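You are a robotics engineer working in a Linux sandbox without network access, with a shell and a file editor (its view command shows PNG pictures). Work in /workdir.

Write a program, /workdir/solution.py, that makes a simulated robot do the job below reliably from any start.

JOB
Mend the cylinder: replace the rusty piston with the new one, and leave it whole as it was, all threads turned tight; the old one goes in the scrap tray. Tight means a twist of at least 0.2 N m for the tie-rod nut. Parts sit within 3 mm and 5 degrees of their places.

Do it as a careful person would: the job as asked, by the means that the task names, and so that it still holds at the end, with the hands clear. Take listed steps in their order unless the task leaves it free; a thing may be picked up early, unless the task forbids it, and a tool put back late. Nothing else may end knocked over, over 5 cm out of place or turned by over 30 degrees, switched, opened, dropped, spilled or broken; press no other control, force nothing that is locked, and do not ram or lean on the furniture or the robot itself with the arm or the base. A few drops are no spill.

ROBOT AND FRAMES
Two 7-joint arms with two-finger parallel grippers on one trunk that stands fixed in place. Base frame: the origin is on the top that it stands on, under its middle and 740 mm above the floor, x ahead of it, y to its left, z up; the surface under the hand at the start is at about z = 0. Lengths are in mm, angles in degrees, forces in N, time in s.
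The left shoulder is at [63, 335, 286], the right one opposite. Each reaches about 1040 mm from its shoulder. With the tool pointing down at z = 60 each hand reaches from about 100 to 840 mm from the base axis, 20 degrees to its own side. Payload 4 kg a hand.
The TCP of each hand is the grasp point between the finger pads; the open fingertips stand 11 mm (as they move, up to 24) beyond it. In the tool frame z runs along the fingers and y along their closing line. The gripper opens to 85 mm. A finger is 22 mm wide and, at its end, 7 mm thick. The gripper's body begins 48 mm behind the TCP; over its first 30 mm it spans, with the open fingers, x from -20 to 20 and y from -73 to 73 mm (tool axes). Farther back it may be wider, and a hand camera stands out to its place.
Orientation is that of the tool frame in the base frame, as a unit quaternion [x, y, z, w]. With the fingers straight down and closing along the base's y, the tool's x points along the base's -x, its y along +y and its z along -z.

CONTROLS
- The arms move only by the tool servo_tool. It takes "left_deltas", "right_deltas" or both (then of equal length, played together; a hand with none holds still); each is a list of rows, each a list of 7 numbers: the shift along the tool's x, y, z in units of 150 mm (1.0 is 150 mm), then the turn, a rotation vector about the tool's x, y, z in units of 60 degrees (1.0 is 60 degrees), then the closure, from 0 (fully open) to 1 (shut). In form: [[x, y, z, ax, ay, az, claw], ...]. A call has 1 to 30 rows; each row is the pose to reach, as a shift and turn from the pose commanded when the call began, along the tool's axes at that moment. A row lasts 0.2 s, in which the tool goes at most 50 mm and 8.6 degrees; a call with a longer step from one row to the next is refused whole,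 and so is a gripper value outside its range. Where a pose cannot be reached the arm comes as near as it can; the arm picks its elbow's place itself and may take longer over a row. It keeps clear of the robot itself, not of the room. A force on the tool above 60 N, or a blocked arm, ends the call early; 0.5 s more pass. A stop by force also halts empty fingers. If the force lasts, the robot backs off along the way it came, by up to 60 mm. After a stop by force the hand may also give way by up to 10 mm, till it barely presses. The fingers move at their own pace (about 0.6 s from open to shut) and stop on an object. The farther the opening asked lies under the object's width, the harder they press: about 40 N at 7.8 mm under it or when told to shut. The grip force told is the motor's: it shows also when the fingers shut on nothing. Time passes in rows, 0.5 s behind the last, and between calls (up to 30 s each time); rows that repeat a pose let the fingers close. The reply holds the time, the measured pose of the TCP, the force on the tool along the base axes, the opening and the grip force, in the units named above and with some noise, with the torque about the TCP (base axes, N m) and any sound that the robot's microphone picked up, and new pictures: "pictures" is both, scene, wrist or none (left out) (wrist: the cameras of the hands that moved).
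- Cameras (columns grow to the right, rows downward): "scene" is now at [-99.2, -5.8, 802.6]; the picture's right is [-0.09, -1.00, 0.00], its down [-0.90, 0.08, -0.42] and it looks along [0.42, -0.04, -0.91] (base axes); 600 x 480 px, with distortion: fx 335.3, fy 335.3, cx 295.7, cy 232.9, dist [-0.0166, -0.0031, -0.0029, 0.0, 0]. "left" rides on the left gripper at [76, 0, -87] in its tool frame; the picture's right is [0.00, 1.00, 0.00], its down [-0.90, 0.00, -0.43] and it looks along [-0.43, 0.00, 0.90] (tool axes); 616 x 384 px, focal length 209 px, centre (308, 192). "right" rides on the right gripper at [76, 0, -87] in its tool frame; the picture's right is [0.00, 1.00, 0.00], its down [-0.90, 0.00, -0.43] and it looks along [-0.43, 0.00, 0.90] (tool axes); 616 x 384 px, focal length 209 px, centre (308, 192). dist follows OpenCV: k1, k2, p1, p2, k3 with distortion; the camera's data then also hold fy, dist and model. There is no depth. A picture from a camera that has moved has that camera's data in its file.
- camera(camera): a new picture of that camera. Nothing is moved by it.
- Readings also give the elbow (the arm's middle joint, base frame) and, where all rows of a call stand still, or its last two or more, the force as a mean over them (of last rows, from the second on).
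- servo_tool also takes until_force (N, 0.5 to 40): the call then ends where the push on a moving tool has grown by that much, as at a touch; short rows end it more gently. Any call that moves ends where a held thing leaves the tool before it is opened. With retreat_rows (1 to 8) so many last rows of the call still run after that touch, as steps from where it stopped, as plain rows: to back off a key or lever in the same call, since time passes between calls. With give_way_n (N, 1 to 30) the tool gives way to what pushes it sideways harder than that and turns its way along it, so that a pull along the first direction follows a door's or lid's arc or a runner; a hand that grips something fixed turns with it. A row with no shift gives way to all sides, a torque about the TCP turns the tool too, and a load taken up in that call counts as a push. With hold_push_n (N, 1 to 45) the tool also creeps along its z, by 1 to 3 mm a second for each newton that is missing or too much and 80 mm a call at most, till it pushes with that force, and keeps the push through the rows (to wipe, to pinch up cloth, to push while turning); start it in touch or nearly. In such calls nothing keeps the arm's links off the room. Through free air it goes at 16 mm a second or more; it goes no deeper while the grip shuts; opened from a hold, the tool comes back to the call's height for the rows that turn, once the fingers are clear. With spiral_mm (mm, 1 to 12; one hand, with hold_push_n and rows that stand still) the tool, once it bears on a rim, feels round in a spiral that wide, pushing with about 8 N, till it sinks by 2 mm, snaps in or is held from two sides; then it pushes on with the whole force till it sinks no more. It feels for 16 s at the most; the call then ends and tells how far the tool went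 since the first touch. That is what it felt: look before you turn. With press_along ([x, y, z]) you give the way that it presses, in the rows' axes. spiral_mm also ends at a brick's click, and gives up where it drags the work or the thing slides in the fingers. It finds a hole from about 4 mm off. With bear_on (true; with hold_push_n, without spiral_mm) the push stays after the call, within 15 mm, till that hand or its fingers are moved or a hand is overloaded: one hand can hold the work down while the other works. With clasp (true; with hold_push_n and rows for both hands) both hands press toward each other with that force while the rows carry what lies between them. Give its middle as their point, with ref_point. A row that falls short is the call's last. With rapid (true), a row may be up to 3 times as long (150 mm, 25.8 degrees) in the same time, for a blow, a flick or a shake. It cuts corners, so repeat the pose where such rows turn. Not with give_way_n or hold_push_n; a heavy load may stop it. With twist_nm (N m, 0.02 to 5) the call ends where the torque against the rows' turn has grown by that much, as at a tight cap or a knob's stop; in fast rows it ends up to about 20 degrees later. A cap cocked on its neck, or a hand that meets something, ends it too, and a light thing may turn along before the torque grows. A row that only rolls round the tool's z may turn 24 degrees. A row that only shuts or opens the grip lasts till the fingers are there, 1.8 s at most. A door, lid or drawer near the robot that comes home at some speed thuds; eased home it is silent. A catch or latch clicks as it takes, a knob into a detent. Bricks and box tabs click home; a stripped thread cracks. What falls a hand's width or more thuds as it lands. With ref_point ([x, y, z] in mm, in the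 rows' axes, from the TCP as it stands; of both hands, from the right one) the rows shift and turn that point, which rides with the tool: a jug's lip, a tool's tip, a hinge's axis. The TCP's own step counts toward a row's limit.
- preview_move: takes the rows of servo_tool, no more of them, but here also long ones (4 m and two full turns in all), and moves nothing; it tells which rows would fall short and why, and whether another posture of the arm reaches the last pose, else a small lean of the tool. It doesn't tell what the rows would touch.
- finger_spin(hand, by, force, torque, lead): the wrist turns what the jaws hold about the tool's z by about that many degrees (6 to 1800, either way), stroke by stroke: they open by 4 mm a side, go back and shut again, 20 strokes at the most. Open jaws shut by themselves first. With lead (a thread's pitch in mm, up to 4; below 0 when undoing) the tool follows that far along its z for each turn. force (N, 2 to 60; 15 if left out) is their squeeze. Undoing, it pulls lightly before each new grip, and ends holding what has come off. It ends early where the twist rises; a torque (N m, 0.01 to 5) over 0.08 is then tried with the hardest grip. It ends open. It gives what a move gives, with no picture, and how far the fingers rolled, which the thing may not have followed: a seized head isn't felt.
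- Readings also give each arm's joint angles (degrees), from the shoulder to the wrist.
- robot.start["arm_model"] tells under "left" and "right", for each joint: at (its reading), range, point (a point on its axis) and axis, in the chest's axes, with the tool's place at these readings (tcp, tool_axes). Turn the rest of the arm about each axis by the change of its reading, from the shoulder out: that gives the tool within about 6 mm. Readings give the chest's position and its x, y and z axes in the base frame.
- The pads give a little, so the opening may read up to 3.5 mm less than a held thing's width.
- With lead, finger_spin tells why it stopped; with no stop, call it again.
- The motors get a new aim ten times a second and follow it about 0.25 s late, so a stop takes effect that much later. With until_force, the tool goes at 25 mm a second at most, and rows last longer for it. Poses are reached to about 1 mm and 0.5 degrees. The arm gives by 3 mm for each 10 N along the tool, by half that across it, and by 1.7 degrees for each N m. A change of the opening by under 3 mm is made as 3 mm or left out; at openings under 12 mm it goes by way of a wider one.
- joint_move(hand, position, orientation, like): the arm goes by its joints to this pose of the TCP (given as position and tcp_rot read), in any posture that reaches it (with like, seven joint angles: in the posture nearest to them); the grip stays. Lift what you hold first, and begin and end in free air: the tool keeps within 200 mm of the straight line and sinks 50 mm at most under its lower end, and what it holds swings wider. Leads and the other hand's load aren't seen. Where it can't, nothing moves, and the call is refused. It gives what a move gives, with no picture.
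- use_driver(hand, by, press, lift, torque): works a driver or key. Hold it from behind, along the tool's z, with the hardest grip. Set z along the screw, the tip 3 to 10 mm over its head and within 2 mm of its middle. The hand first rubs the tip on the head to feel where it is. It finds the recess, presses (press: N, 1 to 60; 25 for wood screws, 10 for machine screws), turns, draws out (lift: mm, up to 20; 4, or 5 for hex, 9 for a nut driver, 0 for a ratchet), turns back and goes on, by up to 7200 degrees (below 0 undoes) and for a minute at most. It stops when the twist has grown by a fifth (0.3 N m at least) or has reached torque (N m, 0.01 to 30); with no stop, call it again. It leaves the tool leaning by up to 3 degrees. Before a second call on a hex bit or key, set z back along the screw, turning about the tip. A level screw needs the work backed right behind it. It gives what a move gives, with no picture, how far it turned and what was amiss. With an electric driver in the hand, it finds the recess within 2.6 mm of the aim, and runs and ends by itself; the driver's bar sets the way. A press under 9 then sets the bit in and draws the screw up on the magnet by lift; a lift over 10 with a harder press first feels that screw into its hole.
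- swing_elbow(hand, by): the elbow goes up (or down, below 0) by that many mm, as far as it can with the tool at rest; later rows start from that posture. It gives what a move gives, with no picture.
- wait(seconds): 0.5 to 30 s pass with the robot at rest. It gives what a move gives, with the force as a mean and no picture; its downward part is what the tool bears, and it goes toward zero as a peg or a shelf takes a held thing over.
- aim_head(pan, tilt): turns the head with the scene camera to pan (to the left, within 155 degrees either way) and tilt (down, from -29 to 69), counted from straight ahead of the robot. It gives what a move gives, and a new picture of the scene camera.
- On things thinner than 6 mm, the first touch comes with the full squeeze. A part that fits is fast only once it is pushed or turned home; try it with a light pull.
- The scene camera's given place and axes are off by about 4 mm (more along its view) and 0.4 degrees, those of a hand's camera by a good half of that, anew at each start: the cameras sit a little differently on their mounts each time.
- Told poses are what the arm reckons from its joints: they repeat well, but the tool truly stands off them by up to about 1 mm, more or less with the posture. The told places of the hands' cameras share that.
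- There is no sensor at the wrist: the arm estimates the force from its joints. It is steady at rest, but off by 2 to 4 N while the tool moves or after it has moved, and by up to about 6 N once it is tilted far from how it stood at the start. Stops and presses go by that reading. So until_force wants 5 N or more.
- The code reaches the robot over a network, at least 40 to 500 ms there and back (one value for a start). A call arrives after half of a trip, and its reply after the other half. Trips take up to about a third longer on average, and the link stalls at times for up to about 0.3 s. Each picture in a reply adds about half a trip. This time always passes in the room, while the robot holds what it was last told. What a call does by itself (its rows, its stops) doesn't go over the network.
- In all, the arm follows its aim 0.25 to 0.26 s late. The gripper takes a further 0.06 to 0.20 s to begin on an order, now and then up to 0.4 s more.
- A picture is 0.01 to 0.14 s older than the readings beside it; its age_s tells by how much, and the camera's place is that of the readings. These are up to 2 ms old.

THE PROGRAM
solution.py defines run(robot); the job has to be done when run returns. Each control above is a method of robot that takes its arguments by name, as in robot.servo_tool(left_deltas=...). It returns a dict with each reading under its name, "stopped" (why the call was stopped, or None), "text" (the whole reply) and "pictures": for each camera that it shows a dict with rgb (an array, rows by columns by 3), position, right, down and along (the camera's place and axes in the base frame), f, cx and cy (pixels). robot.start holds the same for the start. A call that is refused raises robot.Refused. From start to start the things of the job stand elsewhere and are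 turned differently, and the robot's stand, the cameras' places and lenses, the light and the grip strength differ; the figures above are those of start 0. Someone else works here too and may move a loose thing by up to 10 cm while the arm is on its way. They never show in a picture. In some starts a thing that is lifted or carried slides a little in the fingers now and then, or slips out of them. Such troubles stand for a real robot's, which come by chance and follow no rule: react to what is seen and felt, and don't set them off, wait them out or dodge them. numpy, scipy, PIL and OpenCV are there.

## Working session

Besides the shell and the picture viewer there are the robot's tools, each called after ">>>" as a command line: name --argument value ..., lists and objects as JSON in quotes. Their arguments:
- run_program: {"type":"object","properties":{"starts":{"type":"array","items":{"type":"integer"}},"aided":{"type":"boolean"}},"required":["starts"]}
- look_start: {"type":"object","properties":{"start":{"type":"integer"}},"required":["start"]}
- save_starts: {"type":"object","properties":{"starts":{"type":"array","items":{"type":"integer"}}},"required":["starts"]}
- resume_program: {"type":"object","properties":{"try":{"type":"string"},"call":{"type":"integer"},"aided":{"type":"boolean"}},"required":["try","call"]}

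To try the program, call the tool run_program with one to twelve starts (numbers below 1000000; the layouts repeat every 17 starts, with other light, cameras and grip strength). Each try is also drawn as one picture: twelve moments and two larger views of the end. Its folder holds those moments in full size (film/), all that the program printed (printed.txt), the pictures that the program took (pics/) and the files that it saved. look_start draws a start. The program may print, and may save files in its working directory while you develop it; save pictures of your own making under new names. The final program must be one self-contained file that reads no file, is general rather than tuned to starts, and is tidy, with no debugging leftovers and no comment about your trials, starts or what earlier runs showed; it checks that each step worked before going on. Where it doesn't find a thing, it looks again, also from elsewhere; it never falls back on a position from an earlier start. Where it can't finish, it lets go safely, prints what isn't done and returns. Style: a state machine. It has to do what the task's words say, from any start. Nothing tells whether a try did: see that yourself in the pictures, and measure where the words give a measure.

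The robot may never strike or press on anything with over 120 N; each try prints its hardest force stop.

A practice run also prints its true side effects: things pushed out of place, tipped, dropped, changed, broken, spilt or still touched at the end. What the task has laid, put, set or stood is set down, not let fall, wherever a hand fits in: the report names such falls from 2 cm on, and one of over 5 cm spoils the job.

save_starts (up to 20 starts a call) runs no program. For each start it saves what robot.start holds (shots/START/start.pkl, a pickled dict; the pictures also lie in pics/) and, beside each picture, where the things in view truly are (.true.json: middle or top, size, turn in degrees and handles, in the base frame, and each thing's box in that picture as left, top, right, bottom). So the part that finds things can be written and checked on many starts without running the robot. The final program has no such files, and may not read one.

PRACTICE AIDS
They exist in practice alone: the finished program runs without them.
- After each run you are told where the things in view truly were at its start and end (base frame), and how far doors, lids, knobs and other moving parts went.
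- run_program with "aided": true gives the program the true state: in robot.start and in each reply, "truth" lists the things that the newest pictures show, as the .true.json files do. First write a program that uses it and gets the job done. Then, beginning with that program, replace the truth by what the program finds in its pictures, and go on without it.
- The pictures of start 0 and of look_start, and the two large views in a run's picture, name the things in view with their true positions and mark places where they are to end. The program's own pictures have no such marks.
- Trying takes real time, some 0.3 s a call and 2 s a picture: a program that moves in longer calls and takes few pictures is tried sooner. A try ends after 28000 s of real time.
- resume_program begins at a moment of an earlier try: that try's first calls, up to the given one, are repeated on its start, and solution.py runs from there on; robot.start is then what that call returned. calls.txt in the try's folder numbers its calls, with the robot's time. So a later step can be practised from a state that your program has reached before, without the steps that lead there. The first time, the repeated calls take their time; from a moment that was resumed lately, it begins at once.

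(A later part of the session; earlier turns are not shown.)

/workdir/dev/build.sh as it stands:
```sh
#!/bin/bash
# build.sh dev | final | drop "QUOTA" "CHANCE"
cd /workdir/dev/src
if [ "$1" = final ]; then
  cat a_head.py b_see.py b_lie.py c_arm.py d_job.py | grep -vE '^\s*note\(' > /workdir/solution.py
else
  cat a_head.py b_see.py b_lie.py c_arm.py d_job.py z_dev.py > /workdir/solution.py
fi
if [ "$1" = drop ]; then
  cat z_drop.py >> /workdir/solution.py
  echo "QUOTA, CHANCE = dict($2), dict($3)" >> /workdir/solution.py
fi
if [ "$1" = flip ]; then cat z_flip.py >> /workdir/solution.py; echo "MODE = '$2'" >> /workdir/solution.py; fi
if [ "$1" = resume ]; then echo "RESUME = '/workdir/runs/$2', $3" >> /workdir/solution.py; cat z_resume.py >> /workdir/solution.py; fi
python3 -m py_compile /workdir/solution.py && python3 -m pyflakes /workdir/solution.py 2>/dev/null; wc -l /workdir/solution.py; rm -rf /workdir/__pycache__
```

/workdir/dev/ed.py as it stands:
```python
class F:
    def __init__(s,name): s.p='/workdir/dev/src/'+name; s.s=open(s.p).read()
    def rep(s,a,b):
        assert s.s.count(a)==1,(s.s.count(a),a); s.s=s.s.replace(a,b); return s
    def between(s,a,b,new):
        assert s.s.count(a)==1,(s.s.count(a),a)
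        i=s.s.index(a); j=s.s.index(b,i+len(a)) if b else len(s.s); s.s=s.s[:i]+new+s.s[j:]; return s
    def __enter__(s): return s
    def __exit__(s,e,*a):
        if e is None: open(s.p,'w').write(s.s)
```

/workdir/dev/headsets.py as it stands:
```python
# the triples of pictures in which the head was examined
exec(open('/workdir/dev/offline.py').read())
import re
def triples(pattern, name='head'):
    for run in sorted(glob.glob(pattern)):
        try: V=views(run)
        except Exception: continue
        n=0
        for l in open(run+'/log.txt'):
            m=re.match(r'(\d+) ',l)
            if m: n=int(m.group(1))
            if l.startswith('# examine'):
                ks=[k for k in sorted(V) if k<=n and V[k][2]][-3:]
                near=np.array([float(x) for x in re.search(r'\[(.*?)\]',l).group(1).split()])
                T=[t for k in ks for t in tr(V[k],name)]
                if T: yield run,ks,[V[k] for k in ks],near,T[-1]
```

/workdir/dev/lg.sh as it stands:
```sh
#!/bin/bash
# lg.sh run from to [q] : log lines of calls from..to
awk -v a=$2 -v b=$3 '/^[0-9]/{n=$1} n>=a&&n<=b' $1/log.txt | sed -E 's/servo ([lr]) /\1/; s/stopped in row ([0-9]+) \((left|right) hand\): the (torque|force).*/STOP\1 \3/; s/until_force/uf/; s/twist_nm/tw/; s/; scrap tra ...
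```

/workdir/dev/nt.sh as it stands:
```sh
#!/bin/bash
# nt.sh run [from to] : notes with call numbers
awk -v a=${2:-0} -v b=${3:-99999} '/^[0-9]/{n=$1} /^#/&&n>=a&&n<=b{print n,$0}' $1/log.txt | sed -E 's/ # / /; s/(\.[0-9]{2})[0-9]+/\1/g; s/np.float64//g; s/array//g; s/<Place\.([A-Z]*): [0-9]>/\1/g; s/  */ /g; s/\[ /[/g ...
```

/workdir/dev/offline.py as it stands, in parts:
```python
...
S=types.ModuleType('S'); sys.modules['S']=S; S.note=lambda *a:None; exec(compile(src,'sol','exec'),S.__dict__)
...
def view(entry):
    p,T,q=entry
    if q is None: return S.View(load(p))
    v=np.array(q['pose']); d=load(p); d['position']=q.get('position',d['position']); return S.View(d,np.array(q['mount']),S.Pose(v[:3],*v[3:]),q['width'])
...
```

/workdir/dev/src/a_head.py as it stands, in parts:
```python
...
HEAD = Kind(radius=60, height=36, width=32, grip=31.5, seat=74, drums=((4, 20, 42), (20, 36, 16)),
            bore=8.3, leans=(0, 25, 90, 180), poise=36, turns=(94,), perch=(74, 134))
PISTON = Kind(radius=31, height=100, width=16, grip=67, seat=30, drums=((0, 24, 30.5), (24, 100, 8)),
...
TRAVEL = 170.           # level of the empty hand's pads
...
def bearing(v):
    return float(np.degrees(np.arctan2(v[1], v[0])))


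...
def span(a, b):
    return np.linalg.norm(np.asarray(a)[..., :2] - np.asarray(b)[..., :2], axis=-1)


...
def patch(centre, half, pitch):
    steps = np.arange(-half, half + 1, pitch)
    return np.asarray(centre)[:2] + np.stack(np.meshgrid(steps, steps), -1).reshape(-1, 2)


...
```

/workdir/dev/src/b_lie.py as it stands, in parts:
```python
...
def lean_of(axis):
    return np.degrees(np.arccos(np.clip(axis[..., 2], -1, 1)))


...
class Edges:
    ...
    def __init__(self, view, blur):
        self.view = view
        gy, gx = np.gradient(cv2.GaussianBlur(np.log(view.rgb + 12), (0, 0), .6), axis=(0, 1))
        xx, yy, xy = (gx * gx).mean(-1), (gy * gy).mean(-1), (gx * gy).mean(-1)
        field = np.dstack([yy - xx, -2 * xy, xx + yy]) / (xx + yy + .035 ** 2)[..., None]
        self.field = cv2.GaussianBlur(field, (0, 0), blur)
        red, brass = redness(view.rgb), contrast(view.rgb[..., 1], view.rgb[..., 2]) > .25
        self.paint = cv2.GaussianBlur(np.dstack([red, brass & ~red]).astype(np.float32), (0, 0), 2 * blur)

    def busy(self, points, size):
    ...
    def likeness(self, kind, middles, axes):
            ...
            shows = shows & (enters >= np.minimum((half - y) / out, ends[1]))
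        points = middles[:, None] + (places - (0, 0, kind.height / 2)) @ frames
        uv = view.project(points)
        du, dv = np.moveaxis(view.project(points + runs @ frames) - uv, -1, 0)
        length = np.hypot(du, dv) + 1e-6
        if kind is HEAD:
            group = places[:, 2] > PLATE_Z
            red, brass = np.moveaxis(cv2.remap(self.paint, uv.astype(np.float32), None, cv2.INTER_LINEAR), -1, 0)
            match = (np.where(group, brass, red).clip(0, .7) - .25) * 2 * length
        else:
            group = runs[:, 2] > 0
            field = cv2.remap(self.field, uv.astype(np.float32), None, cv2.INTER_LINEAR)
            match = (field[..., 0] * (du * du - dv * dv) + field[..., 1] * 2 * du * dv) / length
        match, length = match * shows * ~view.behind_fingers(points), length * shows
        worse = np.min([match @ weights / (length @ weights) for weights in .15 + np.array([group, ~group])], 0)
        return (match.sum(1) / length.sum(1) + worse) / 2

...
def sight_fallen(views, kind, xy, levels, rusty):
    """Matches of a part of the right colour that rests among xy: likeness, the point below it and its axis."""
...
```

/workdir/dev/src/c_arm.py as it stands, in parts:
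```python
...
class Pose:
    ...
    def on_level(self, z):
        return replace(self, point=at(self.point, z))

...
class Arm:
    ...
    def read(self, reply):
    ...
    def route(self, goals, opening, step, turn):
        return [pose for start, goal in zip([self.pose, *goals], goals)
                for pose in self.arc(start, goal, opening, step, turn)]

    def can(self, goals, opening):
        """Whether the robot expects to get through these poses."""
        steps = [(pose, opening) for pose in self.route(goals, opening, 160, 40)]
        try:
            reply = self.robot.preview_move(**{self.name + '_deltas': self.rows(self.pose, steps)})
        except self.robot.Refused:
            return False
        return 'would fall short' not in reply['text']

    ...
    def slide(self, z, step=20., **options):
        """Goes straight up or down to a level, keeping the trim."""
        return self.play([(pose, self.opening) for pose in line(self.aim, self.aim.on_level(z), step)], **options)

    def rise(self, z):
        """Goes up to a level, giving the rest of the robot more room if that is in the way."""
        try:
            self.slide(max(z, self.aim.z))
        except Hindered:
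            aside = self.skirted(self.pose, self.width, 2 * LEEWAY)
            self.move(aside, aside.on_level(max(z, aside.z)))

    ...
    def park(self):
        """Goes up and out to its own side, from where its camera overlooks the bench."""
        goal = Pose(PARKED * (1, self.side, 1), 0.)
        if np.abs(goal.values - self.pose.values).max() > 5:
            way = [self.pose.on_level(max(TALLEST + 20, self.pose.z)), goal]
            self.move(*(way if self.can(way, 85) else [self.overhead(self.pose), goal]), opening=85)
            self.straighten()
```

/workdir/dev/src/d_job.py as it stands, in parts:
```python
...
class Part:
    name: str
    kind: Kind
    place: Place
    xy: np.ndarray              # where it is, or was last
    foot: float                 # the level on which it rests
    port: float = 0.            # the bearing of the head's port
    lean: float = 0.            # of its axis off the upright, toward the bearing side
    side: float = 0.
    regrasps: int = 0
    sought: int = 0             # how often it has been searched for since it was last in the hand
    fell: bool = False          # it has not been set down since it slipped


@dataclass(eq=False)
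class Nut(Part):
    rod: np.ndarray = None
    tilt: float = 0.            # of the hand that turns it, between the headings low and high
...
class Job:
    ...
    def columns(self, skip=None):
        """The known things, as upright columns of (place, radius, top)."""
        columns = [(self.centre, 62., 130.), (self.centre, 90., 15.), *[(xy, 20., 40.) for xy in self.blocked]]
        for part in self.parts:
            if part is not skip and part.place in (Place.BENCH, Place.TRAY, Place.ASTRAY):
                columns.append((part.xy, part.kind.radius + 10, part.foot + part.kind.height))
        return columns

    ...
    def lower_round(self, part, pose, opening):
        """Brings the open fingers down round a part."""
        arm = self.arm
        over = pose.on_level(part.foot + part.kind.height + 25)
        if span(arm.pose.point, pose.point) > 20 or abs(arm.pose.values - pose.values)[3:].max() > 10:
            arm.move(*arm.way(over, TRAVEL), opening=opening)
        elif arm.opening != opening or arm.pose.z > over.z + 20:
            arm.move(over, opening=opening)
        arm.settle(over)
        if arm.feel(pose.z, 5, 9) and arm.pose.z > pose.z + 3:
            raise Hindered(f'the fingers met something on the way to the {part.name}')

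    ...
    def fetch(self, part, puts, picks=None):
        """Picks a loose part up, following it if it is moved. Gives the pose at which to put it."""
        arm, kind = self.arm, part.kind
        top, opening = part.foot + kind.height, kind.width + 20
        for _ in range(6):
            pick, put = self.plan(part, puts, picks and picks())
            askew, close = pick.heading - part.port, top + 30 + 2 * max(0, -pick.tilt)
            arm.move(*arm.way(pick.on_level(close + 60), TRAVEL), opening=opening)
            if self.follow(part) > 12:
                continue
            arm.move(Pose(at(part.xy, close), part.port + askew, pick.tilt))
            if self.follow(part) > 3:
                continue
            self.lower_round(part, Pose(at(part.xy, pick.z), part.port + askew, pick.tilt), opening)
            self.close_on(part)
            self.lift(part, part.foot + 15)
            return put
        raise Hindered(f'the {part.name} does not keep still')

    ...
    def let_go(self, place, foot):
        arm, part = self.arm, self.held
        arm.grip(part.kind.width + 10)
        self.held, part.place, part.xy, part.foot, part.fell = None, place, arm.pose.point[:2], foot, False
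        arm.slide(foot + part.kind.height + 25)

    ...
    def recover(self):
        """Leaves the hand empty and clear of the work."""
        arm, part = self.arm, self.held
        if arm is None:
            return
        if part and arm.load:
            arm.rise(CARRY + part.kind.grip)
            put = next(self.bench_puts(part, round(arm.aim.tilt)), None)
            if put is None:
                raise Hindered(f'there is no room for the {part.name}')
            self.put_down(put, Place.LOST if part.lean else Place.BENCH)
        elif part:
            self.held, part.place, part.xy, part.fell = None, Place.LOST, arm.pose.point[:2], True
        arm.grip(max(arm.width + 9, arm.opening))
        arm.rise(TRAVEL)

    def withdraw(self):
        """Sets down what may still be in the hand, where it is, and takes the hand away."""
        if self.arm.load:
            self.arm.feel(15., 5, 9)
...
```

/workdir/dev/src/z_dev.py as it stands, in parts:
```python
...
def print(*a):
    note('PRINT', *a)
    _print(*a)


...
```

>>> resume_program --try "runs/028_start207" --call 237 --aided true

```text
start 207: the program ran to its end; ended at 974 s after 181 calls; force stops 0; side effects: none; picture: runs/031_start207/film.png
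truly, at the start (base frame, mm): new piston middle [384.0, 25.0, 50.0], turned -171.0 degrees; cylinder head middle [247.0, 39.0, 92.0], turned -90.0 degrees; tie-rod nut middle [223.0, 70.0, 108.0], turned -90.0 degrees; tie-rod nut middle [223.0, 8.0, 108.0], turned -90.0 degrees; tie-rod nut middle [285.0, 70.0, 108.0], turned -90.0 degrees; tie-rod nut middle [285.0, 8.0, 108.0], turned -90.0 degrees; rusty piston middle [254.0, 39.0, 80.0], turned -90.0 degrees; scrap tray top [274.0, 376.0, 4.0], turned -127.0 degrees; stock carton middle [599.0, 356.0, 45.0], turned -91.0 degrees; stock carton middle [599.0, 536.0, 60.0], turned -90.0 degrees; cylinder leaflet middle [541.0, 40.0, 133.0], turned -89.0 degrees; scrap tray middle [274.0, 376.0, 15.0], turned -127.0 degrees; black solenoid middle [369.0, -221.0, 16.0], turned -93.0 degrees
truly, at the end (base frame, mm): new piston middle [384.0, 25.0, 50.0], turned -171.0 degrees; cylinder head middle [117.0, 167.0, 18.0], turned 134.0 degrees; tie-rod nut middle [268.0, -104.0, 14.0], turned 141.0 degrees; tie-rod nut middle [253.0, 183.0, 14.0], turned 166.0 degrees; tie-rod nut middle [325.0, 160.0, 14.0], turned -159.0 degrees; tie-rod nut middle [339.0, -81.0, 14.0], turned 106.0 degrees; rusty piston middle [254.0, 39.0, 80.0], turned -90.0 degrees; scrap tray top [274.0, 376.0, 4.0], turned -127.0 degrees; scrap tray middle [274.0, 376.0, 15.0], turned -127.0 degrees
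retrieve: the arm falls short
retrieve: the arm falls short
retrieve: the arm falls short
The cylinder is mended.
```

```bash
cd /workdir; r=$(ls -d runs/* | tail -1); W=150 dev/nt.sh $r | grep -v tint;  grep -h " T .*head" $r/log.txt | grep -o "head [^;]*" | uniq
```

```text
 STATE SURVEY
 STATE SEARCH
248 examine [240.13 -213.43] 3 []
248 astray 0.95 [250.43 -234.46 0.01] ((178.23), 149.11)
248 STATE RETRIEVE
253 righting 90.0 40 [196.22 -252.07 28.01 -162 12 0 ] [121.5 158.8 99 -150.24 52 0 ]
267 STATE SEARCH
280 examine [123.87 158.73] 3 []
280 astray 0.57 [133.52 165 3.76] ((87.30), -137.31)
280 STATE RETRIEVE
282 righting 87.31 0 [120.31 152.81 47.22 42.69 0 0 ] [109.5 158.8 31.5 204.22 0 0 ]
294 STATE SEARCH
304 examine [110.53 158.58] 3 []
304 astray 0.6 [92.84 150.89 0.11] ((93.93), 23.05)
304 STATE RETRIEVE
306 righting 93.93 93.93 [109.36 157.92 40.91 23.05 -32 0 ] [97.5 146.8 31.5 205.5 61.93 0 ]
307 PRINT retrieve: the arm falls short
309 STATE SEARCH
318 examine [92.84 150.89] 3 []
318 astray 0.5 [93.19 148.6 0.11] ((96.86), 24.97)
318 STATE RETRIEVE
320 righting 96.87 94 [109.39 156.14 39.89 24.97 -32 0 ] [97.5 146.8 31.5 205.5 62 0 ]
321 PRINT retrieve: the arm falls short
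323 STATE SEARCH
332 examine [93.19 148.6 ] 3 []
332 astray 0.4 [93.26 149.37 0 ] ((96.28), 24.55)
332 STATE RETRIEVE
334 righting 96.28 94 [109.54 156.81 40 24.56 -32 0 ] [97.5 146.8 31.5 205.5 62 0 ]
335 PRINT retrieve: the arm falls short
337 STATE SEARCH
346 examine [93.26 149.37] 3 []
346 astray 0.32 [93.14 148.82 0.08] ((96.84), 24.99)
355 examine [93.14 148.82] 3 []
355 astray 0.32 [92.59 152.41 0.39] ((93.70), 24.39)
362 changes (0.32, ([107, 126])) (0.32, ([86, 180])) (0.13, ([131, 543])) (0.1, ([62, -495])) (0.43, ([89, 162])) (0.4, ([104, 114])) (0.3, ([89, 66])
372 examine [104 126] 3 []
372 astray 0.29 [91.56 148.94 0 ] ((100.50), 29.40)
381 examine [91.56 148.94] 3 []
381 astray 0.32 [91.89 152.85 0.13] ((94.33), 23.68)
390 examine [86 180] 3 []
390 astray 0.43 [90.39 148.53 0 ] ((103.07), 26.56)
390 STATE RETRIEVE
394 righting 103.08 94 [106.07 156.37 37.29 206.57 62 0 ] [109.5 158.8 31.5 44.22 -32 0 ]
405 STATE SEARCH
414 examine [108.92 159.12] 3 [(([111.37, 161.9 ]), 44.03, 0.0, BENCH), (([111.82, 162.36]), 44.23, 0.0, BENCH), (([110.91, 162.41]), 44.21, 0.0, BENC
418 PRINT The cylinder is mended.
head 244,-237,18 y111.0 t180
head 132,164,49 y132.0 t90
head 96,152,49 y-66.0 t90
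head 117,167,18 y134.0 t0
```

```bash
cd /workdir; W=330 dev/lg.sh runs/031_start207 302 308 q | grep -v tint | cut -c1-330
```

```text
302 preview r  n=5 o=66 ok
303 t758.3 r n=16 o=66 p 110.5 158.8 169.9 h-175.6 t0.2 c0.1 F -1 0.3 -0.5 Mz 0.13 w 66.2 0.1 q 46 58 -81 86 57 85 55  
304 cam right
  T new 384,25,50 y-171; head 96,152,49 y-66 t90; nut 268,-104,14 y141; nut 253,183,14 y166; nut 325,160,14 y-159; nut 339,-81,14 y106; rusty 254,39,80 y-90 t0
# examine [110.53 158.58] 3 []
# astray 0.6 [ 92.84 150.89   0.11] (np.float64(93.9326863721556), 23.053539446913266)
# STATE RETRIEVE
305 preview r  n=7 o=52 ok
306 preview r  n=4 o=52 ok
# righting 93.93 93.93 [109.36 157.92  40.91  23.05 -32.     0.  ] [ 97.5  146.8   31.5  205.5   61.93   0.  ]
307 t766.6 r n=27 o=49 p 113.4 143.8 169.5 h79.1 t-20.7 c-0.3 F -0.4 -0.3 0.7 Mz 0.09 w 49.2 0 q 60 55 -54 64 33 96 -29  right hand out of reach, approached as far as the arm can: row 15 (row 15: the arm would meet the other arm; short by 6 mm and 5 degrees)
# PRINT retrieve: the arm falls short
308 t767.9 r n=2 o=58 p 113.7 143.4 170 h79.1 t-20.7 c-0.3 F 0.1 0.1 0.5 Mz 0.01 w 58.5 0.1 q 60 55 -54 64 33 96 -29  
```

```bash
cd /workdir; cat > /tmp/e.py <<'E'
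exec(open('/workdir/dev/ed.py').read())
with F('b_lie.py') as f:
    f.rep("""        self.paint = cv2.GaussianBlur(np.dstack([red, brass & ~red]).astype(np.float32), (0, 0), 2 * blur)
""","""        paint = cv2.dilate(np.dstack([red, brass & ~red]).astype(np.float32), None)
        self.paint = cv2.GaussianBlur(paint, (0, 0), 2 * blur)
""")
    f.rep("(np.where(group, brass, red).clip(0, .7) - .25) * 2 * length","(1.6 * np.where(group, brass, red) - .7) * length")
with F('c_arm.py') as f:
    f.rep("""        steps = [(pose, opening) for pose in self.route(goals, opening, 160, 40)]
""","""        poses = self.route(goals, opening, 70, 15)
        steps = [(pose, opening) for pose in poses[::-1 - len(poses) // 31][::-1]]
""")
with F('d_job.py') as f:
    f.rep("""    fell: bool = False          # it has not been set down since it slipped
""","""    fell: bool = False          # it has not been set down since it slipped

    @property
    def top(self):
        return self.foot + max(self.kind.height, 1.7 * self.kind.radius if self.lean else 0)
""")
    f.rep("part.kind.radius + 10, part.foot + part.kind.height))","part.kind.radius + 10, part.top))")
    f.rep("pose.on_level(part.foot + part.kind.height + 25)","pose.on_level(part.top + 25)")
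    f.rep("arm.slide(foot + part.kind.height + 25)","arm.slide(part.top + 25)")
    f.rep("""        top, opening = part.foot + kind.height, kind.width + 20
""","""        opening = kind.width + 20
""")
    f.rep("pick.heading - part.port, top + 30","pick.heading - part.port, part.top + 30")
    f.rep("""        arm.rise(TRAVEL)

    def withdraw""","""        arm.rise(TRAVEL)
        if self.failures > 1:
            arm.park()

    def withdraw""")
E
python3 /tmp/e.py; cat > /tmp/f.py <<'E'
exec(open('dev/headsets.py').read())
seen=set()
for run,ks,E,near,t in triples('runs/0[23]*'):
    c=np.array(t['centre']); key=(run[-3:],t['tilt']//5,round(c[2]/5),round(c[0]/60),round(c[1]/60)) if t['tilt']!=90 else (run,ks[0])
    if S.span(c,near)>70 or key in seen or (t['tilt']==0 and c[2]==92) or '027_start200' in run and ks[0]>260: continue
    seen.add(key); vs=[view(e) for e in E]; t0=time.time()
    lv=(0,4)
    R=sorted(S.sight_fallen(vs,S.HEAD,S.patch(near,60,2.94),lv,False),key=lambda r:-r[0])
    l,f,a=R[0]; o=[r for r in R if r[2]@a<.8][:1]
    print(run[5:].replace('start',''),ks[-1],c,t['yaw'],t['tilt'],'|',round(l,2),f.round(),S.lean_of(a).round(),round(S.bearing(a)),'| next',*[(round(r[0],2),int(S.lean_of(r[2]))) for r in o],flush=True)
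E
python3 /tmp/f.py
```

```text
026_178 323 [320. -53.  20.] -103.0 3 | 0.72 [327. -55.   0.] 1.0 -18 | next (0.58, 179)
026_180 233 [153. 113.  18.] -97.0 0 | 0.83 [160. 112.   0.] 1.0 37 | next (0.55, 92)
026_184 234 [ 124. -150.   18.] -85.0 0 | 0.82 [ 131. -150.    0.] 0.0 -82 | next (0.55, 179)
026_185 226 [ 199. -180.   18.] -142.0 0 | 0.71 [ 204. -186.    0.] 2.0 -45 | next (0.56, 179)
027_187 232 [381.   9.  18.] -85.0 0 | 0.74 [389.   8.   0.] 0.0 -120 | next (0.55, 179)
027_187 536 [ 463. -100.   18.] -64.0 180 | 0.84 [ 458. -104.    0.] 179.0 117 | next (0.64, 99)
027_189 348 [331. 166.  18.] 108.0 0 | 0.68 [324. 164.   0.] 0.0 144 | next (0.55, 179)
027_190 237 [241. 178.  18.] 17.0 180 | 0.87 [244. 172.   0.] 180.0 -149 | next (0.56, 109)
027_190 490 [198. 167.  18.] 24.0 180 | 0.87 [202. 161.   0.] 179.0 -130 | next (0.56, 110)
027_192 236 [228.  17.  20.] 66.0 169 | 0.87 [233.  14.   1.] 180.0 -138 | next (0.47, 96)
027_192 343 [224.  24.  18.] 81.0 180 | 0.87 [230.  23.   0.] 179.0 -22 | next (0.45, 95)
027_193 302 [ 306. -104.   18.] -99.0 0 | 0.83 [ 313. -106.    0.] 2.0 24 | next (0.56, 89)
027_193 340 [ 279. -124.   18.] 119.0 180 | 0.88 [ 285. -122.    0.] 179.0 -155 | next (0.62, 116)
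027_200 250 [  32. -271.   42.] -76.0 90 | 0.67 [  27. -276.    0.] 95.0 116 | next (0.2, 90)
027_200 266 [  32. -271.   42.] -76.0 90 | 0.41 [  26. -276.    0.] 95.0 113 | next (0.2, 88)
028_201 254 [388. 338.  42.] 64.0 90 | 0.52 [395. 338.   0.] 91.0 -105 | next
028_201 278 [ 42. 160.  18.] 144.0 0 | 0.8 [ 38. 154.   0.] 0.0 -92 | next (0.53, 148)
028_203 247 [ 369. -148.   18.] -49.0 0 | 0.81 [ 374. -144.    0.] 1.0 -71 | next (0.59, 89)
028_205 253 [  46. -169.   18.] -143.0 0 | 0.84 [  50. -176.    0.] 2.0 -174 | next (0.51, 179)
028_207 248 [ 244. -237.   18.] 111.0 180 | 0.87 [ 250. -235.    0.] 178.0 150 | next (0.64, 119)
030_207 279 [126. 161.  49.] 109.0 90 | 0.55 [126. 162.   0.] 90.0 -158 | next
030_207 298 [139. 162.  49.] 107.0 90 | 0.55 [140. 162.   0.] 89.0 -162 | next
030_207 321 [166. 142.  18.] 94.0 180 | 0.85 [172. 142.   0.] 180.0 58 | next (0.55, 97)
030_207 343 [ 76. 141.  18.] 113.0 180 | 0.88 [ 82. 144.   0.] 179.0 93 | next (0.51, 104)
030_207 360 [ 28. 119.  18.] 113.0 180 | 0.86 [ 34. 122.   0.] 178.0 -19 | next (0.53, 114)
031_207 280 [132. 164.  49.] 132.0 90 | 0.55 [132. 165.   0.] 90.0 -139 | next
031_207 304 [ 96. 152.  49.] -66.0 90 | 0.58 [ 94. 151.   0.] 90.0 24 | next
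031_207 318 [ 96. 152.  49.] -66.0 90 | 0.56 [ 94. 151.   0.] 93.0 24 | next
031_207 332 [ 96. 152.  49.] -66.0 90 | 0.54 [ 94. 151.   0.] 93.0 24 | next
031_207 346 [ 96. 152.  49.] -66.0 90 | 0.54 [ 94. 151.   0.] 93.0 24 | next
031_207 355 [ 96. 152.  49.] -66.0 90 | 0.54 [ 94. 152.   0.] 92.0 24 | next
031_207 372 [ 96. 152.  49.] -66.0 90 | 0.49 [ 95. 151.   2.] 92.0 25 | next
031_207 381 [ 96. 152.  49.] -66.0 90 | 0.55 [ 94. 152.   0.] 92.0 24 | next
031_207 390 [ 96. 152.  49.] -66.0 90 | 0.57 [ 91. 149.   0.] 102.0 25 | next
031_207 414 [117. 167.  18.] 134.0 0 | 0.79 [112. 162.   0.] 0.0 -13 | next (0.54, 178)
```

```bash
cd /workdir; sed -i 's/poise=36, turns/poise=37, turns/' dev/src/a_head.py; dev/build.sh dev
```

```text
1859 /workdir/solution.py
```

>>> run_program --starts '[212,213,214,216,217,218,220,223,224]' --aided true

```text
start 212: the program ran to its end; ended at 1456 s after 636 calls; force stops 0; side effects: none; picture: runs/032_start212/film.png
truly, at the start (base frame, mm): new piston middle [242.0, -370.0, 50.0], turned 86.0 degrees; cylinder head middle [247.0, -161.0, 92.0], turned -90.0 degrees; tie-rod nut middle [223.0, -130.0, 108.0], turned -90.0 degrees; tie-rod nut middle [223.0, -192.0, 108.0], turned -90.0 degrees; tie-rod nut middle [285.0, -130.0, 108.0], turned -90.0 degrees; tie-rod nut middle [285.0, -192.0, 108.0], turned -90.0 degrees; rusty piston middle [254.0, -161.0, 80.0], turned -90.0 degrees; scrap tray top [180.0, 54.0, 4.0], turned -103.0 degrees; cylinder leaflet middle [548.0, -161.0, 133.0], turned -90.0 degrees; green solenoid middle [389.0, -541.0, 16.0], turned -99.0 degrees; black solenoid middle [369.0, -421.0, 16.0], turned -93.0 degrees; stock carton middle [599.0, -658.0, 65.0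], turned -90.0 degrees; stock carton middle [599.0, -478.0, 50.0], turned -90.0 degrees; stock carton middle [599.0, 156.0, 45.0], turned -91.0 degrees
truly, at the end (base frame, mm): new piston middle [254.0, -161.0, 80.0], turned 133.0 degrees; cylinder head middle [246.0, -161.0, 92.0], turned -90.0 degrees; tie-rod nut middle [223.0, -130.0, 108.0], turned -78.0 degrees; tie-rod nut middle [223.0, -192.0, 108.0], turned -78.0 degrees; tie-rod nut middle [285.0, -130.0, 108.0], turned -91.0 degrees; tie-rod nut middle [285.0, -192.0, 108.0], turned -78.0 degrees; rusty piston middle [175.0, 53.0, 54.0], turned -89.0 degrees; scrap tray top [180.0, 54.0, 4.0], turned -103.0 degrees; green solenoid middle [389.0, -541.0, 16.0], turned -99.0 degrees; black solenoid middle [369.0, -421.0, 16.0], turned -93.0 degrees
fit_piston: the new piston has slid in the fingers
The cylinder is mended.

start 213: the program ran to its end; ended at 1559 s after 632 calls; force stops 0; side effects: none; picture: runs/032_start213/film.png
truly, at the start (base frame, mm): new piston middle [359.0, -107.0, 50.0], turned 142.0 degrees; cylinder head middle [247.0, -211.0, 92.0], turned -90.0 degrees; tie-rod nut middle [223.0, -180.0, 108.0], turned -90.0 degrees; tie-rod nut middle [223.0, -242.0, 108.0], turned -90.0 degrees; tie-rod nut middle [285.0, -180.0, 108.0], turned -90.0 degrees; tie-rod nut middle [285.0, -242.0, 108.0], turned -90.0 degrees; rusty piston middle [254.0, -211.0, 80.0], turned -90.0 degrees; scrap tray top [165.0, 74.0, 4.0], turned -79.0 degrees; cylinder leaflet middle [543.0, -213.0, 133.0], turned -92.0 degrees; green solenoid middle [389.0, -591.0, 16.0], turned -99.0 degrees; stock carton middle [599.0, -708.0, 65.0], turned -90.0 degrees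; stock carton middle [599.0, -528.0, 50.0], turned -90.0 degrees; stock carton middle [599.0, 106.0, 45.0], turned -91.0 degrees; black solenoid middle [369.0, -471.0, 16.0], turned -93.0 degrees; stock carton middle [599.0, -906.0, 60.0], turned -90.0 degrees
truly, at the end (base frame, mm): new piston middle [254.0, -211.0, 80.0], turned 167.0 degrees; cylinder head middle [247.0, -212.0, 92.0], turned -90.0 degrees; tie-rod nut middle [223.0, -180.0, 108.0], turned -153.0 degrees; tie-rod nut middle [223.0, -242.0, 108.0], turned 167.0 degrees; tie-rod nut middle [285.0, -180.0, 108.0], turned -91.0 degrees; tie-rod nut middle [285.0, -242.0, 108.0], turned -75.0 degrees; rusty piston middle [160.0, 70.0, 54.0], turned -125.0 degrees; scrap tray top [165.0, 74.0, 4.0], turned -79.0 degrees; black solenoid middle [369.0, -471.0, 16.0], turned -93.0 degrees; green solenoid middle [389.0, -591.0, 16.0], turned -99.0 degrees
scrap_piston: the part has slipped out of the fingers
retrieve: something is in the way of the rusty piston, or it hangs low
The cylinder is mended.

start 214: the program ran to its end; ended at 1408 s after 609 calls; force stops 0; side effects: none; picture: runs/032_start214/film.png
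truly, at the start (base frame, mm): new piston middle [137.0, -231.0, 50.0], turned 143.0 degrees; cylinder head middle [247.0, -11.0, 92.0], turned -90.0 degrees; tie-rod nut middle [223.0, 20.0, 108.0], turned -90.0 degrees; tie-rod nut middle [223.0, -42.0, 108.0], turned -90.0 degrees; tie-rod nut middle [285.0, 20.0, 108.0], turned -90.0 degrees; tie-rod nut middle [285.0, -42.0, 108.0], turned -90.0 degrees; rusty piston middle [254.0, -11.0, 80.0], turned -90.0 degrees; scrap tray top [259.0, 308.0, 4.0], turned -54.0 degrees; cylinder leaflet middle [548.0, -11.0, 133.0], turned -90.0 degrees; black solenoid middle [369.0, -271.0, 16.0], turned -93.0 degrees; stock carton middle [599.0, 306.0, 45.0], turned -91.0 degrees; scrap tray middle [259.0, 308.0, 15.0], turned -54.0 degrees; green solenoid middle [389.0, -391.0, 16.0], turned -99.0 degrees; stock carton middle [599.0, -328.0, 50.0], turned -90.0 degrees
truly, at the end (base frame, mm): new piston middle [254.0, -11.0, 80.0], turned 150.0 degrees; cylinder head middle [247.0, -10.0, 92.0], turned -90.0 degrees; tie-rod nut middle [223.0, 20.0, 108.0], turned -78.0 degrees; tie-rod nut middle [223.0, -42.0, 108.0], turned -78.0 degrees; tie-rod nut middle [285.0, 20.0, 108.0], turned -91.0 degrees; tie-rod nut middle [285.0, -42.0, 108.0], turned -73.0 degrees; rusty piston middle [254.0, 290.0, 54.0], turned -76.0 degrees; scrap tray top [259.0, 308.0, 4.0], turned -54.0 degrees; green solenoid middle [389.0, -391.0, 16.0], turned -99.0 degrees
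The cylinder is mended.

start 216: the program ran to its end; ended at 1477 s after 602 calls; force stops 0; side effects: none; picture: runs/032_start216/film.png
truly, at the start (base frame, mm): new piston middle [287.0, -173.0, 50.0], turned 52.0 degrees; cylinder head middle [247.0, -11.0, 92.0], turned -90.0 degrees; tie-rod nut middle [223.0, 20.0, 108.0], turned -90.0 degrees; tie-rod nut middle [223.0, -42.0, 108.0], turned -90.0 degrees; tie-rod nut middle [285.0, 20.0, 108.0], turned -90.0 degrees; tie-rod nut middle [285.0, -42.0, 108.0], turned -90.0 degrees; rusty piston middle [254.0, -11.0, 80.0], turned -90.0 degrees; scrap tray top [297.0, 215.0, 4.0], turned -74.0 degrees; cylinder leaflet middle [548.0, -11.0, 133.0], turned -90.0 degrees; black solenoid middle [369.0, -271.0, 16.0], turned -93.0 degrees; stock carton middle [599.0, -328.0, 50.0], turned -89.0 degrees; scrap tray middle [297.0, 215.0, 15.0], turned -74.0 degrees; green solenoid middle [389.0, -391.0, 16.0], turned -99.0 degrees; stock carton middle [599.0, 306.0, 45.0], turned -91.0 degrees; stock carton middle [599.0, 486.0, 60.0], turned -89.0 degrees
truly, at the end (base frame, mm): new piston middle [254.0, -11.0, 80.0], turned 98.0 degrees; cylinder head middle [247.0, -11.0, 92.0], turned -90.0 degrees; tie-rod nut middle [223.0, 20.0, 108.0], turned -75.0 degrees; tie-rod nut middle [223.0, -42.0, 108.0], turned -75.0 degrees; tie-rod nut middle [285.0, 20.0, 108.0], turned -91.0 degrees; tie-rod nut middle [285.0, -42.0, 108.0], turned -128.0 degrees; rusty piston middle [286.0, 213.0, 54.0], turned -57.0 degrees; scrap tray top [297.0, 215.0, 4.0], turned -74.0 degrees; green solenoid middle [389.0, -391.0, 16.0], turned -99.0 degrees
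The cylinder is mended.

start 217: the program ran to its end; ended at 1468 s after 610 calls; force stops 0; side effects: none; picture: runs/032_start217/film.png
truly, at the start (base frame, mm): new piston middle [215.0, -356.0, 50.0], turned -142.0 degrees; cylinder head middle [197.0, -161.0, 92.0], turned -90.0 degrees; tie-rod nut middle [173.0, -130.0, 108.0], turned -90.0 degrees; tie-rod nut middle [173.0, -192.0, 108.0], turned -90.0 degrees; tie-rod nut middle [235.0, -130.0, 108.0], turned -90.0 degrees; tie-rod nut middle [235.0, -192.0, 108.0], turned -90.0 degrees; rusty piston middle [204.0, -161.0, 80.0], turned -90.0 degrees; scrap tray top [163.0, 67.0, 4.0], turned -99.0 degrees; black solenoid middle [319.0, -421.0, 16.0], turned -93.0 degrees; stock carton middle [549.0, -478.0, 50.0], turned -89.0 degrees; cylinder leaflet middle [404.0, -161.0, 133.0], turned -90.0 degrees; green solenoid middle [339.0, -541.0, 16.0], turned -99.0 degrees; stock carton middle [549.0, 156.0, 45.0], turned -91.0 degrees; stock carton middle [549.0, -658.0, 65.0], turned -90.0 degrees
truly, at the end (base frame, mm): new piston middle [204.0, -161.0, 80.0], turned -139.0 degrees; cylinder head middle [197.0, -161.0, 92.0], turned -90.0 degrees; tie-rod nut middle [173.0, -130.0, 108.0], turned -11.0 degrees; tie-rod nut middle [173.0, -192.0, 108.0], turned -35.0 degrees; tie-rod nut middle [235.0, -130.0, 108.0], turned -136.0 degrees; tie-rod nut middle [235.0, -192.0, 108.0], turned -78.0 degrees; rusty piston middle [159.0, 62.0, 54.0], turned -86.0 degrees; scrap tray top [163.0, 67.0, 4.0], turned -99.0 degrees; green solenoid middle [339.0, -541.0, 16.0], turned -99.0 degrees; black solenoid middle [319.0, -421.0, 16.0], turned -93.0 degrees; stock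 carton middle [549.0, -658.0, 65.0], turned -90.0 degrees; stock carton middle [549.0, -478.0, 50.0], turned -89.0 degrees
The cylinder is mended.

start 218: the program ran to its end; ended at 1484 s after 619 calls; force stops 0; side effects: none; picture: runs/032_start218/film.png
truly, at the start (base frame, mm): new piston middle [242.0, -249.0, 50.0], turned -32.0 degrees; cylinder head middle [247.0, -111.0, 92.0], turned -90.0 degrees; tie-rod nut middle [223.0, -80.0, 108.0], turned -90.0 degrees; tie-rod nut middle [223.0, -142.0, 108.0], turned -90.0 degrees; tie-rod nut middle [285.0, -80.0, 108.0], turned -90.0 degrees; tie-rod nut middle [285.0, -142.0, 108.0], turned -90.0 degrees; rusty piston middle [254.0, -111.0, 80.0], turned -90.0 degrees; scrap tray top [238.0, 159.0, 4.0], turned -91.0 degrees; cylinder leaflet middle [526.0, -111.0, 133.0], turned -92.0 degrees; stock carton middle [599.0, 206.0, 45.0], turned -91.0 degrees; stock carton middle [599.0, -428.0, 50.0], turned -90.0 degrees; green solenoid middle [389.0, -491.0, 16.0], turned -99.0 degrees; stock carton middle [599.0, -608.0, 65.0], turned -90.0 degrees; black solenoid middle [369.0, -371.0, 16.0], turned -93.0 degrees; stock carton middle [599.0, 386.0, 60.0], turned -90.0 degrees; scrap tray middle [238.0, 159.0, 15.0], turned -91.0 degrees
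truly, at the end (base frame, mm): new piston middle [254.0, -110.0, 80.0], turned -26.0 degrees; cylinder head middle [247.0, -110.0, 92.0], turned -90.0 degrees; tie-rod nut middle [223.0, -80.0, 108.0], turned -80.0 degrees; tie-rod nut middle [223.0, -142.0, 108.0], turned -77.0 degrees; tie-rod nut middle [285.0, -80.0, 108.0], turned -93.0 degrees; tie-rod nut middle [285.0, -142.0, 108.0], turned -77.0 degrees; rusty piston middle [234.0, 152.0, 54.0], turned -69.0 degrees; scrap tray top [238.0, 159.0, 4.0], turned -91.0 degrees; green solenoid middle [389.0, -491.0, 16.0], turned -99.0 degrees; black solenoid middle [369.0, -371.0, 16.0], turned -93.0 degrees
The cylinder is mended.

start 220: the program ran to its end; ended at 1862 s after 774 calls; force stops 0; side effects: none; picture: runs/032_start220/film.png
truly, at the start (base frame, mm): new piston middle [266.0, -208.0, 50.0], turned -2.0 degrees; cylinder head middle [247.0, -11.0, 92.0], turned -90.0 degrees; tie-rod nut middle [223.0, 20.0, 108.0], turned -90.0 degrees; tie-rod nut middle [223.0, -42.0, 108.0], turned -90.0 degrees; tie-rod nut middle [285.0, 20.0, 108.0], turned -90.0 degrees; tie-rod nut middle [285.0, -42.0, 108.0], turned -90.0 degrees; rusty piston middle [254.0, -11.0, 80.0], turned -90.0 degrees; scrap tray top [237.0, 244.0, 4.0], turned -109.0 degrees; stock carton middle [599.0, 306.0, 45.0], turned -91.0 degrees; cylinder leaflet middle [553.0, -12.0, 133.0], turned -89.0 degrees; black solenoid middle [369.0, -271.0, 16.0], turned -93.0 degrees; stock carton middle [599.0, 486.0, 60.0], turned -90.0 degrees; stock carton middle [599.0, -328.0, 50.0], turned -90.0 degrees; green solenoid middle [389.0, -391.0, 16.0], turned -99.0 degrees; scrap tray middle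 [237.0, 244.0, 15.0], turned -109.0 degrees
truly, at the end (base frame, mm): new piston middle [266.0, -208.0, 50.0], turned -2.0 degrees; cylinder head middle [247.0, -11.0, 92.0], turned -90.0 degrees; tie-rod nut middle [223.0, 20.0, 108.0], turned -90.0 degrees; tie-rod nut middle [226.0, -9.0, 106.0], turned -3.0 degrees; tie-rod nut middle [374.0, 61.0, 14.0], turned -127.0 degrees; tie-rod nut middle [285.0, -42.0, 108.0], turned -90.0 degrees; rusty piston middle [254.0, -11.0, 80.0], turned -90.0 degrees; scrap tray top [237.0, 244.0, 4.0], turned -109.0 degrees; green solenoid middle [389.0, -391.0, 16.0], turned -99.0 degrees
remove_nut: the part has slipped out of the fingers
retrieve: the fingers met something on the way to the nut
retrieve: the fingers met something on the way to the nut
retrieve: the fingers met something on the way to the nut
search: the nut is not to be found
search: the nut is not to be found
search: the nut is not to be found
search: the nut is not to be found
search: the nut is not to be found
search: the nut is not to be found
Not done: SEARCH

start 223: the program ran to its end; ended at 2312 s after 997 calls; force stops 2, the hardest at 60 N; side effects: none; picture: runs/032_start223/film.png
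truly, at the start (base frame, mm): new piston middle [171.0, 392.0, 50.0], turned 16.0 degrees; cylinder head middle [153.0, 211.0, 92.0], turned 90.0 degrees; tie-rod nut middle [177.0, 180.0, 108.0], turned 90.0 degrees; tie-rod nut middle [177.0, 242.0, 108.0], turned 90.0 degrees; tie-rod nut middle [115.0, 180.0, 108.0], turned 90.0 degrees; tie-rod nut middle [115.0, 242.0, 108.0], turned 90.0 degrees; rusty piston middle [146.0, 211.0, 80.0], turned 90.0 degrees; scrap tray top [183.0, -94.0, 4.0], turned 54.0 degrees; scrap tray middle [183.0, -94.0, 15.0], turned 54.0 degrees
truly, at the end (base frame, mm): new piston middle [146.0, 212.0, 80.0], turned -68.0 degrees; cylinder head middle [153.0, 212.0, 92.0], turned 90.0 degrees; tie-rod nut middle [177.0, 180.0, 108.0], turned 160.0 degrees; tie-rod nut middle [177.0, 242.0, 108.0], turned 54.0 degrees; tie-rod nut middle [115.0, 180.0, 108.0], turned 140.0 degrees; tie-rod nut middle [115.0, 242.0, 108.0], turned 166.0 degrees; rusty piston middle [175.0, -102.0, 54.0], turned 70.0 degrees; scrap tray top [183.0, -94.0, 4.0], turned 54.0 degrees
_fit_nut_logged: the nut has slid in the fingers
_fit_nut_logged: the nut has slid in the fingers
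_fit_nut_logged: the part has slipped out of the fingers
_fit_nut_logged: the arm falls short
recover: stopped in row 1 (left hand): the force on the tool passed its limit at 60 N (the readings are from after the stop); the commanded pose is now the measured one
recover: the part has slipped out of the fingers
The cylinder is mended.

start 224: the program ran to its end; ended at 1672 s after 664 calls; force stops 0; side effects: none; picture: runs/032_start224/film.png
truly, at the start (base frame, mm): new piston middle [384.0, 25.0, 50.0], turned -171.0 degrees; cylinder head middle [247.0, 39.0, 92.0], turned -90.0 degrees; tie-rod nut middle [223.0, 70.0, 108.0], turned -90.0 degrees; tie-rod nut middle [223.0, 8.0, 108.0], turned -90.0 degrees; tie-rod nut middle [285.0, 70.0, 108.0], turned -90.0 degrees; tie-rod nut middle [285.0, 8.0, 108.0], turned -90.0 degrees; rusty piston middle [254.0, 39.0, 80.0], turned -90.0 degrees; scrap tray top [274.0, 376.0, 4.0], turned -127.0 degrees; cylinder leaflet middle [541.0, 40.0, 133.0], turned -89.0 degrees; black solenoid middle [369.0, -221.0, 16.0], turned -93.0 degrees; stock carton middle [599.0, 356.0, 45.0], turned -91.0 degrees; stock carton middle [599.0, 536.0, 60.0], turned -90.0 degrees; scrap tray middle [274.0, 376.0, 15.0], turned -127.0 degrees; stock carton middle [599.0, -278.0, 50.0], turned -90.0 degrees; green solenoid middle [389.0, -341.0, 16.0], turned -99.0 degrees
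truly, at the end (base frame, mm): new piston middle [254.0, 39.0, 80.0], turned 123.0 degrees; cylinder head middle [246.0, 39.0, 92.0], turned -90.0 degrees; tie-rod nut middle [223.0, 70.0, 108.0], turned -107.0 degrees; tie-rod nut middle [223.0, 8.0, 108.0], turned -157.0 degrees; tie-rod nut middle [285.0, 70.0, 108.0], turned -126.0 degrees; tie-rod nut middle [285.0, 8.0, 108.0], turned -78.0 degrees; rusty piston middle [269.0, 367.0, 54.0], turned 123.0 degrees; scrap tray top [274.0, 376.0, 4.0], turned -127.0 degrees; scrap tray middle [274.0, 376.0, 15.0], turned -127.0 degrees; green solenoid middle [389.0, -341.0, 16.0], turned -99.0 degrees
fit_head: the head is not where it was
The cylinder is mended.
```

```bash
cd /workdir; for r in runs/032_*; do echo "$(basename $r) $(grep -E '^# (yaws|spun|tight)' $r/log.txt | sed 's/# //; s/\.0\b//g' | tr '\n' ' ')"; done; W=170 dev/nt.sh runs/032_start220 60 400 | grep -v tint | head -50
```

```text
032_start212 tight -61.73 tight -36.38 tight -80.34 tight -91.38 yaws -91 -73 -77 -76 tight -83.71 tight -219.64 tight -100.85 tight -115.24 yaws -91 -78 -78 -77 spun -91 -78 -78 -78 
032_start213 tight -65.05 tight -53.77 tight -64.43 tight -82.07 yaws -91 171 -155 -73 tight -80.41 tight -84.29 tight -109.07 tight -97.55 yaws -91 167 -156 -74 spun -91 167 -153 -75 
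032_start214 tight -77.02 tight -66.25 tight -61.46 tight -76.88 yaws -91 -74 -77 -71 tight -87.42 tight -106.13 tight -76.35 tight -97.56 yaws -91 -78 -78 -72 spun -91 -78 -78 -73 
032_start216 tight -84.65 tight -52.73 tight -79.25 tight -89.08 yaws -90 -70 -75 -127 tight -102.3 tight -100.24 tight -115.22 tight -105.65 yaws -90 -74 -75 -127 spun -91 -75 -75 -128 
032_start217 tight -97.52 tight -41.02 tight -68.7 tight -80.44 yaws -136 -23 -11 -75 tight -107.13 tight -89.06 tight -83.19 tight -104.3 yaws -136 -35 -11 -77 spun -136 -35 -11 -78 
032_start218 tight -78.59 tight -72.58 tight -115.31 tight -59.8 yaws -93 -71 -79 -76 tight -93.69 tight -95.26 tight -112.3 tight -113.43 yaws -93 -76 -80 -77 spun -93 -77 -80 -77 
032_start220 
032_start223 tight -87.65 tight -192.41 tight -51.22 tight -381.57 yaws 54 142 169 160 tight -224.81 tight -95.77 tight -338.58 tight -80.86 yaws 54 140 166 160 spun 54 140 166 160 
032_start224 tight -98.07 tight -59.37 tight -67.29 tight -80.21 yaws -126 -152 -106 -77 tight -101.3 tight -107.58 tight -81.16 tight -396.07 yaws -126 -155 -107 -78 spun -126 -157 -107 -78 
78 STATE REMOVE_NUT
116 PRINT remove_nut: the part has slipped out of the fingers
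118 STATE SEARCH
128 examine [222.4 -42.4] 3 []
128 astray 0.59 [225.11 -9.77 94.75] ((89.69), 87.40)
128 STATE RETRIEVE
130 righting 89.69 89.69 [225.47 -1.78 111.75 87.41 -32 0 ] [-10.6 168.69 21 178.06 57.69 0 ]
132 PRINT retrieve: the fingers met something on the way to the nut
137 STATE SEARCH
146 examine [225.11 -9.77] 3 []
146 astray 0.44 [225.83 -10.07 94.11] ((90.78), 87.32)
146 STATE RETRIEVE
148 righting 90.79 90.79 [226.2 -2.08 111.11 87.32 -32 0 ] [-10.6 168.69 21 178.06 58.79 0 ]
150 PRINT retrieve: the fingers met something on the way to the nut
155 STATE SEARCH
164 examine [225.83 -10.07] 3 []
164 astray 0.34 [226.32 -10.29 94.16] ((90.80), 86.84)
173 examine [226.32 -10.29] 3 []
173 astray 0.37 [226.13 -9.86 94.46] ((90.38), 87.27)
173 STATE RETRIEVE
175 righting 90.38 90.38 [226.51 -1.87 111.46 87.27 -32 0 ] [-10.6 168.69 21 178.06 58.38 0 ]
177 PRINT retrieve: the fingers met something on the way to the nut
182 STATE SEARCH
191 examine [226.13 -9.86] 3 []
191 astray 0.28 [225.89 -9.89 94.31] ((90.17), 85.98)
197 changes (0.07, ([122, 237])) (0.06, ([419, -603])) (0.06, ([359, -603]))
207 examine [122 237] 3 []
207 astray 0.23 [143.51 260.64 4 ] ((0.54), -23.98)
217 examine [253.4 -11.31] 3 []
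217 astray 0.25 [225.92 -9.95 93.86] ((91.44), 87.57)
226 examine [159.43 -45.51] 3 []
226 astray 0.29 [226.05 -9.76 94.73] ((88.18), 87.51)
235 examine [226.05 -9.76] 3 []
235 astray 0.28 [225.96 -10.1 93.82] ((90.59), 85.97)
244 examine [176.79 52.97] 3 []
244 astray 0.24 [215.54 50.42 0 ] ((89.86), 84.94)
254 examine [236.03 -109.79] 3 []
254 astray 0.19 [218.87 -99.86 3.57] ((93.39), 89.26)
263 examine [270.76 87.17] 3 []
263 astray 0.0 None False
273 examine [330 -75.59] 3 []
273 astray 0.14 [321.63 -78.03 2.16] ((74.03), 177.58)
282 examine [347.36 22.89] 3 []
282 astray 0.28 [296.59 52.49 0 ] ((1.60), -26.59)
282 PRINT search: the nut is not to be found
287 STATE SEARCH
296 examine [226.13 -9.86] 3 []
296 astray 0.29 [289.49 50.98 1.8 ] ((7.42), -162.99)
302 changes (0.06, ([131, 234]))
312 examine [131 234] 3 []
```

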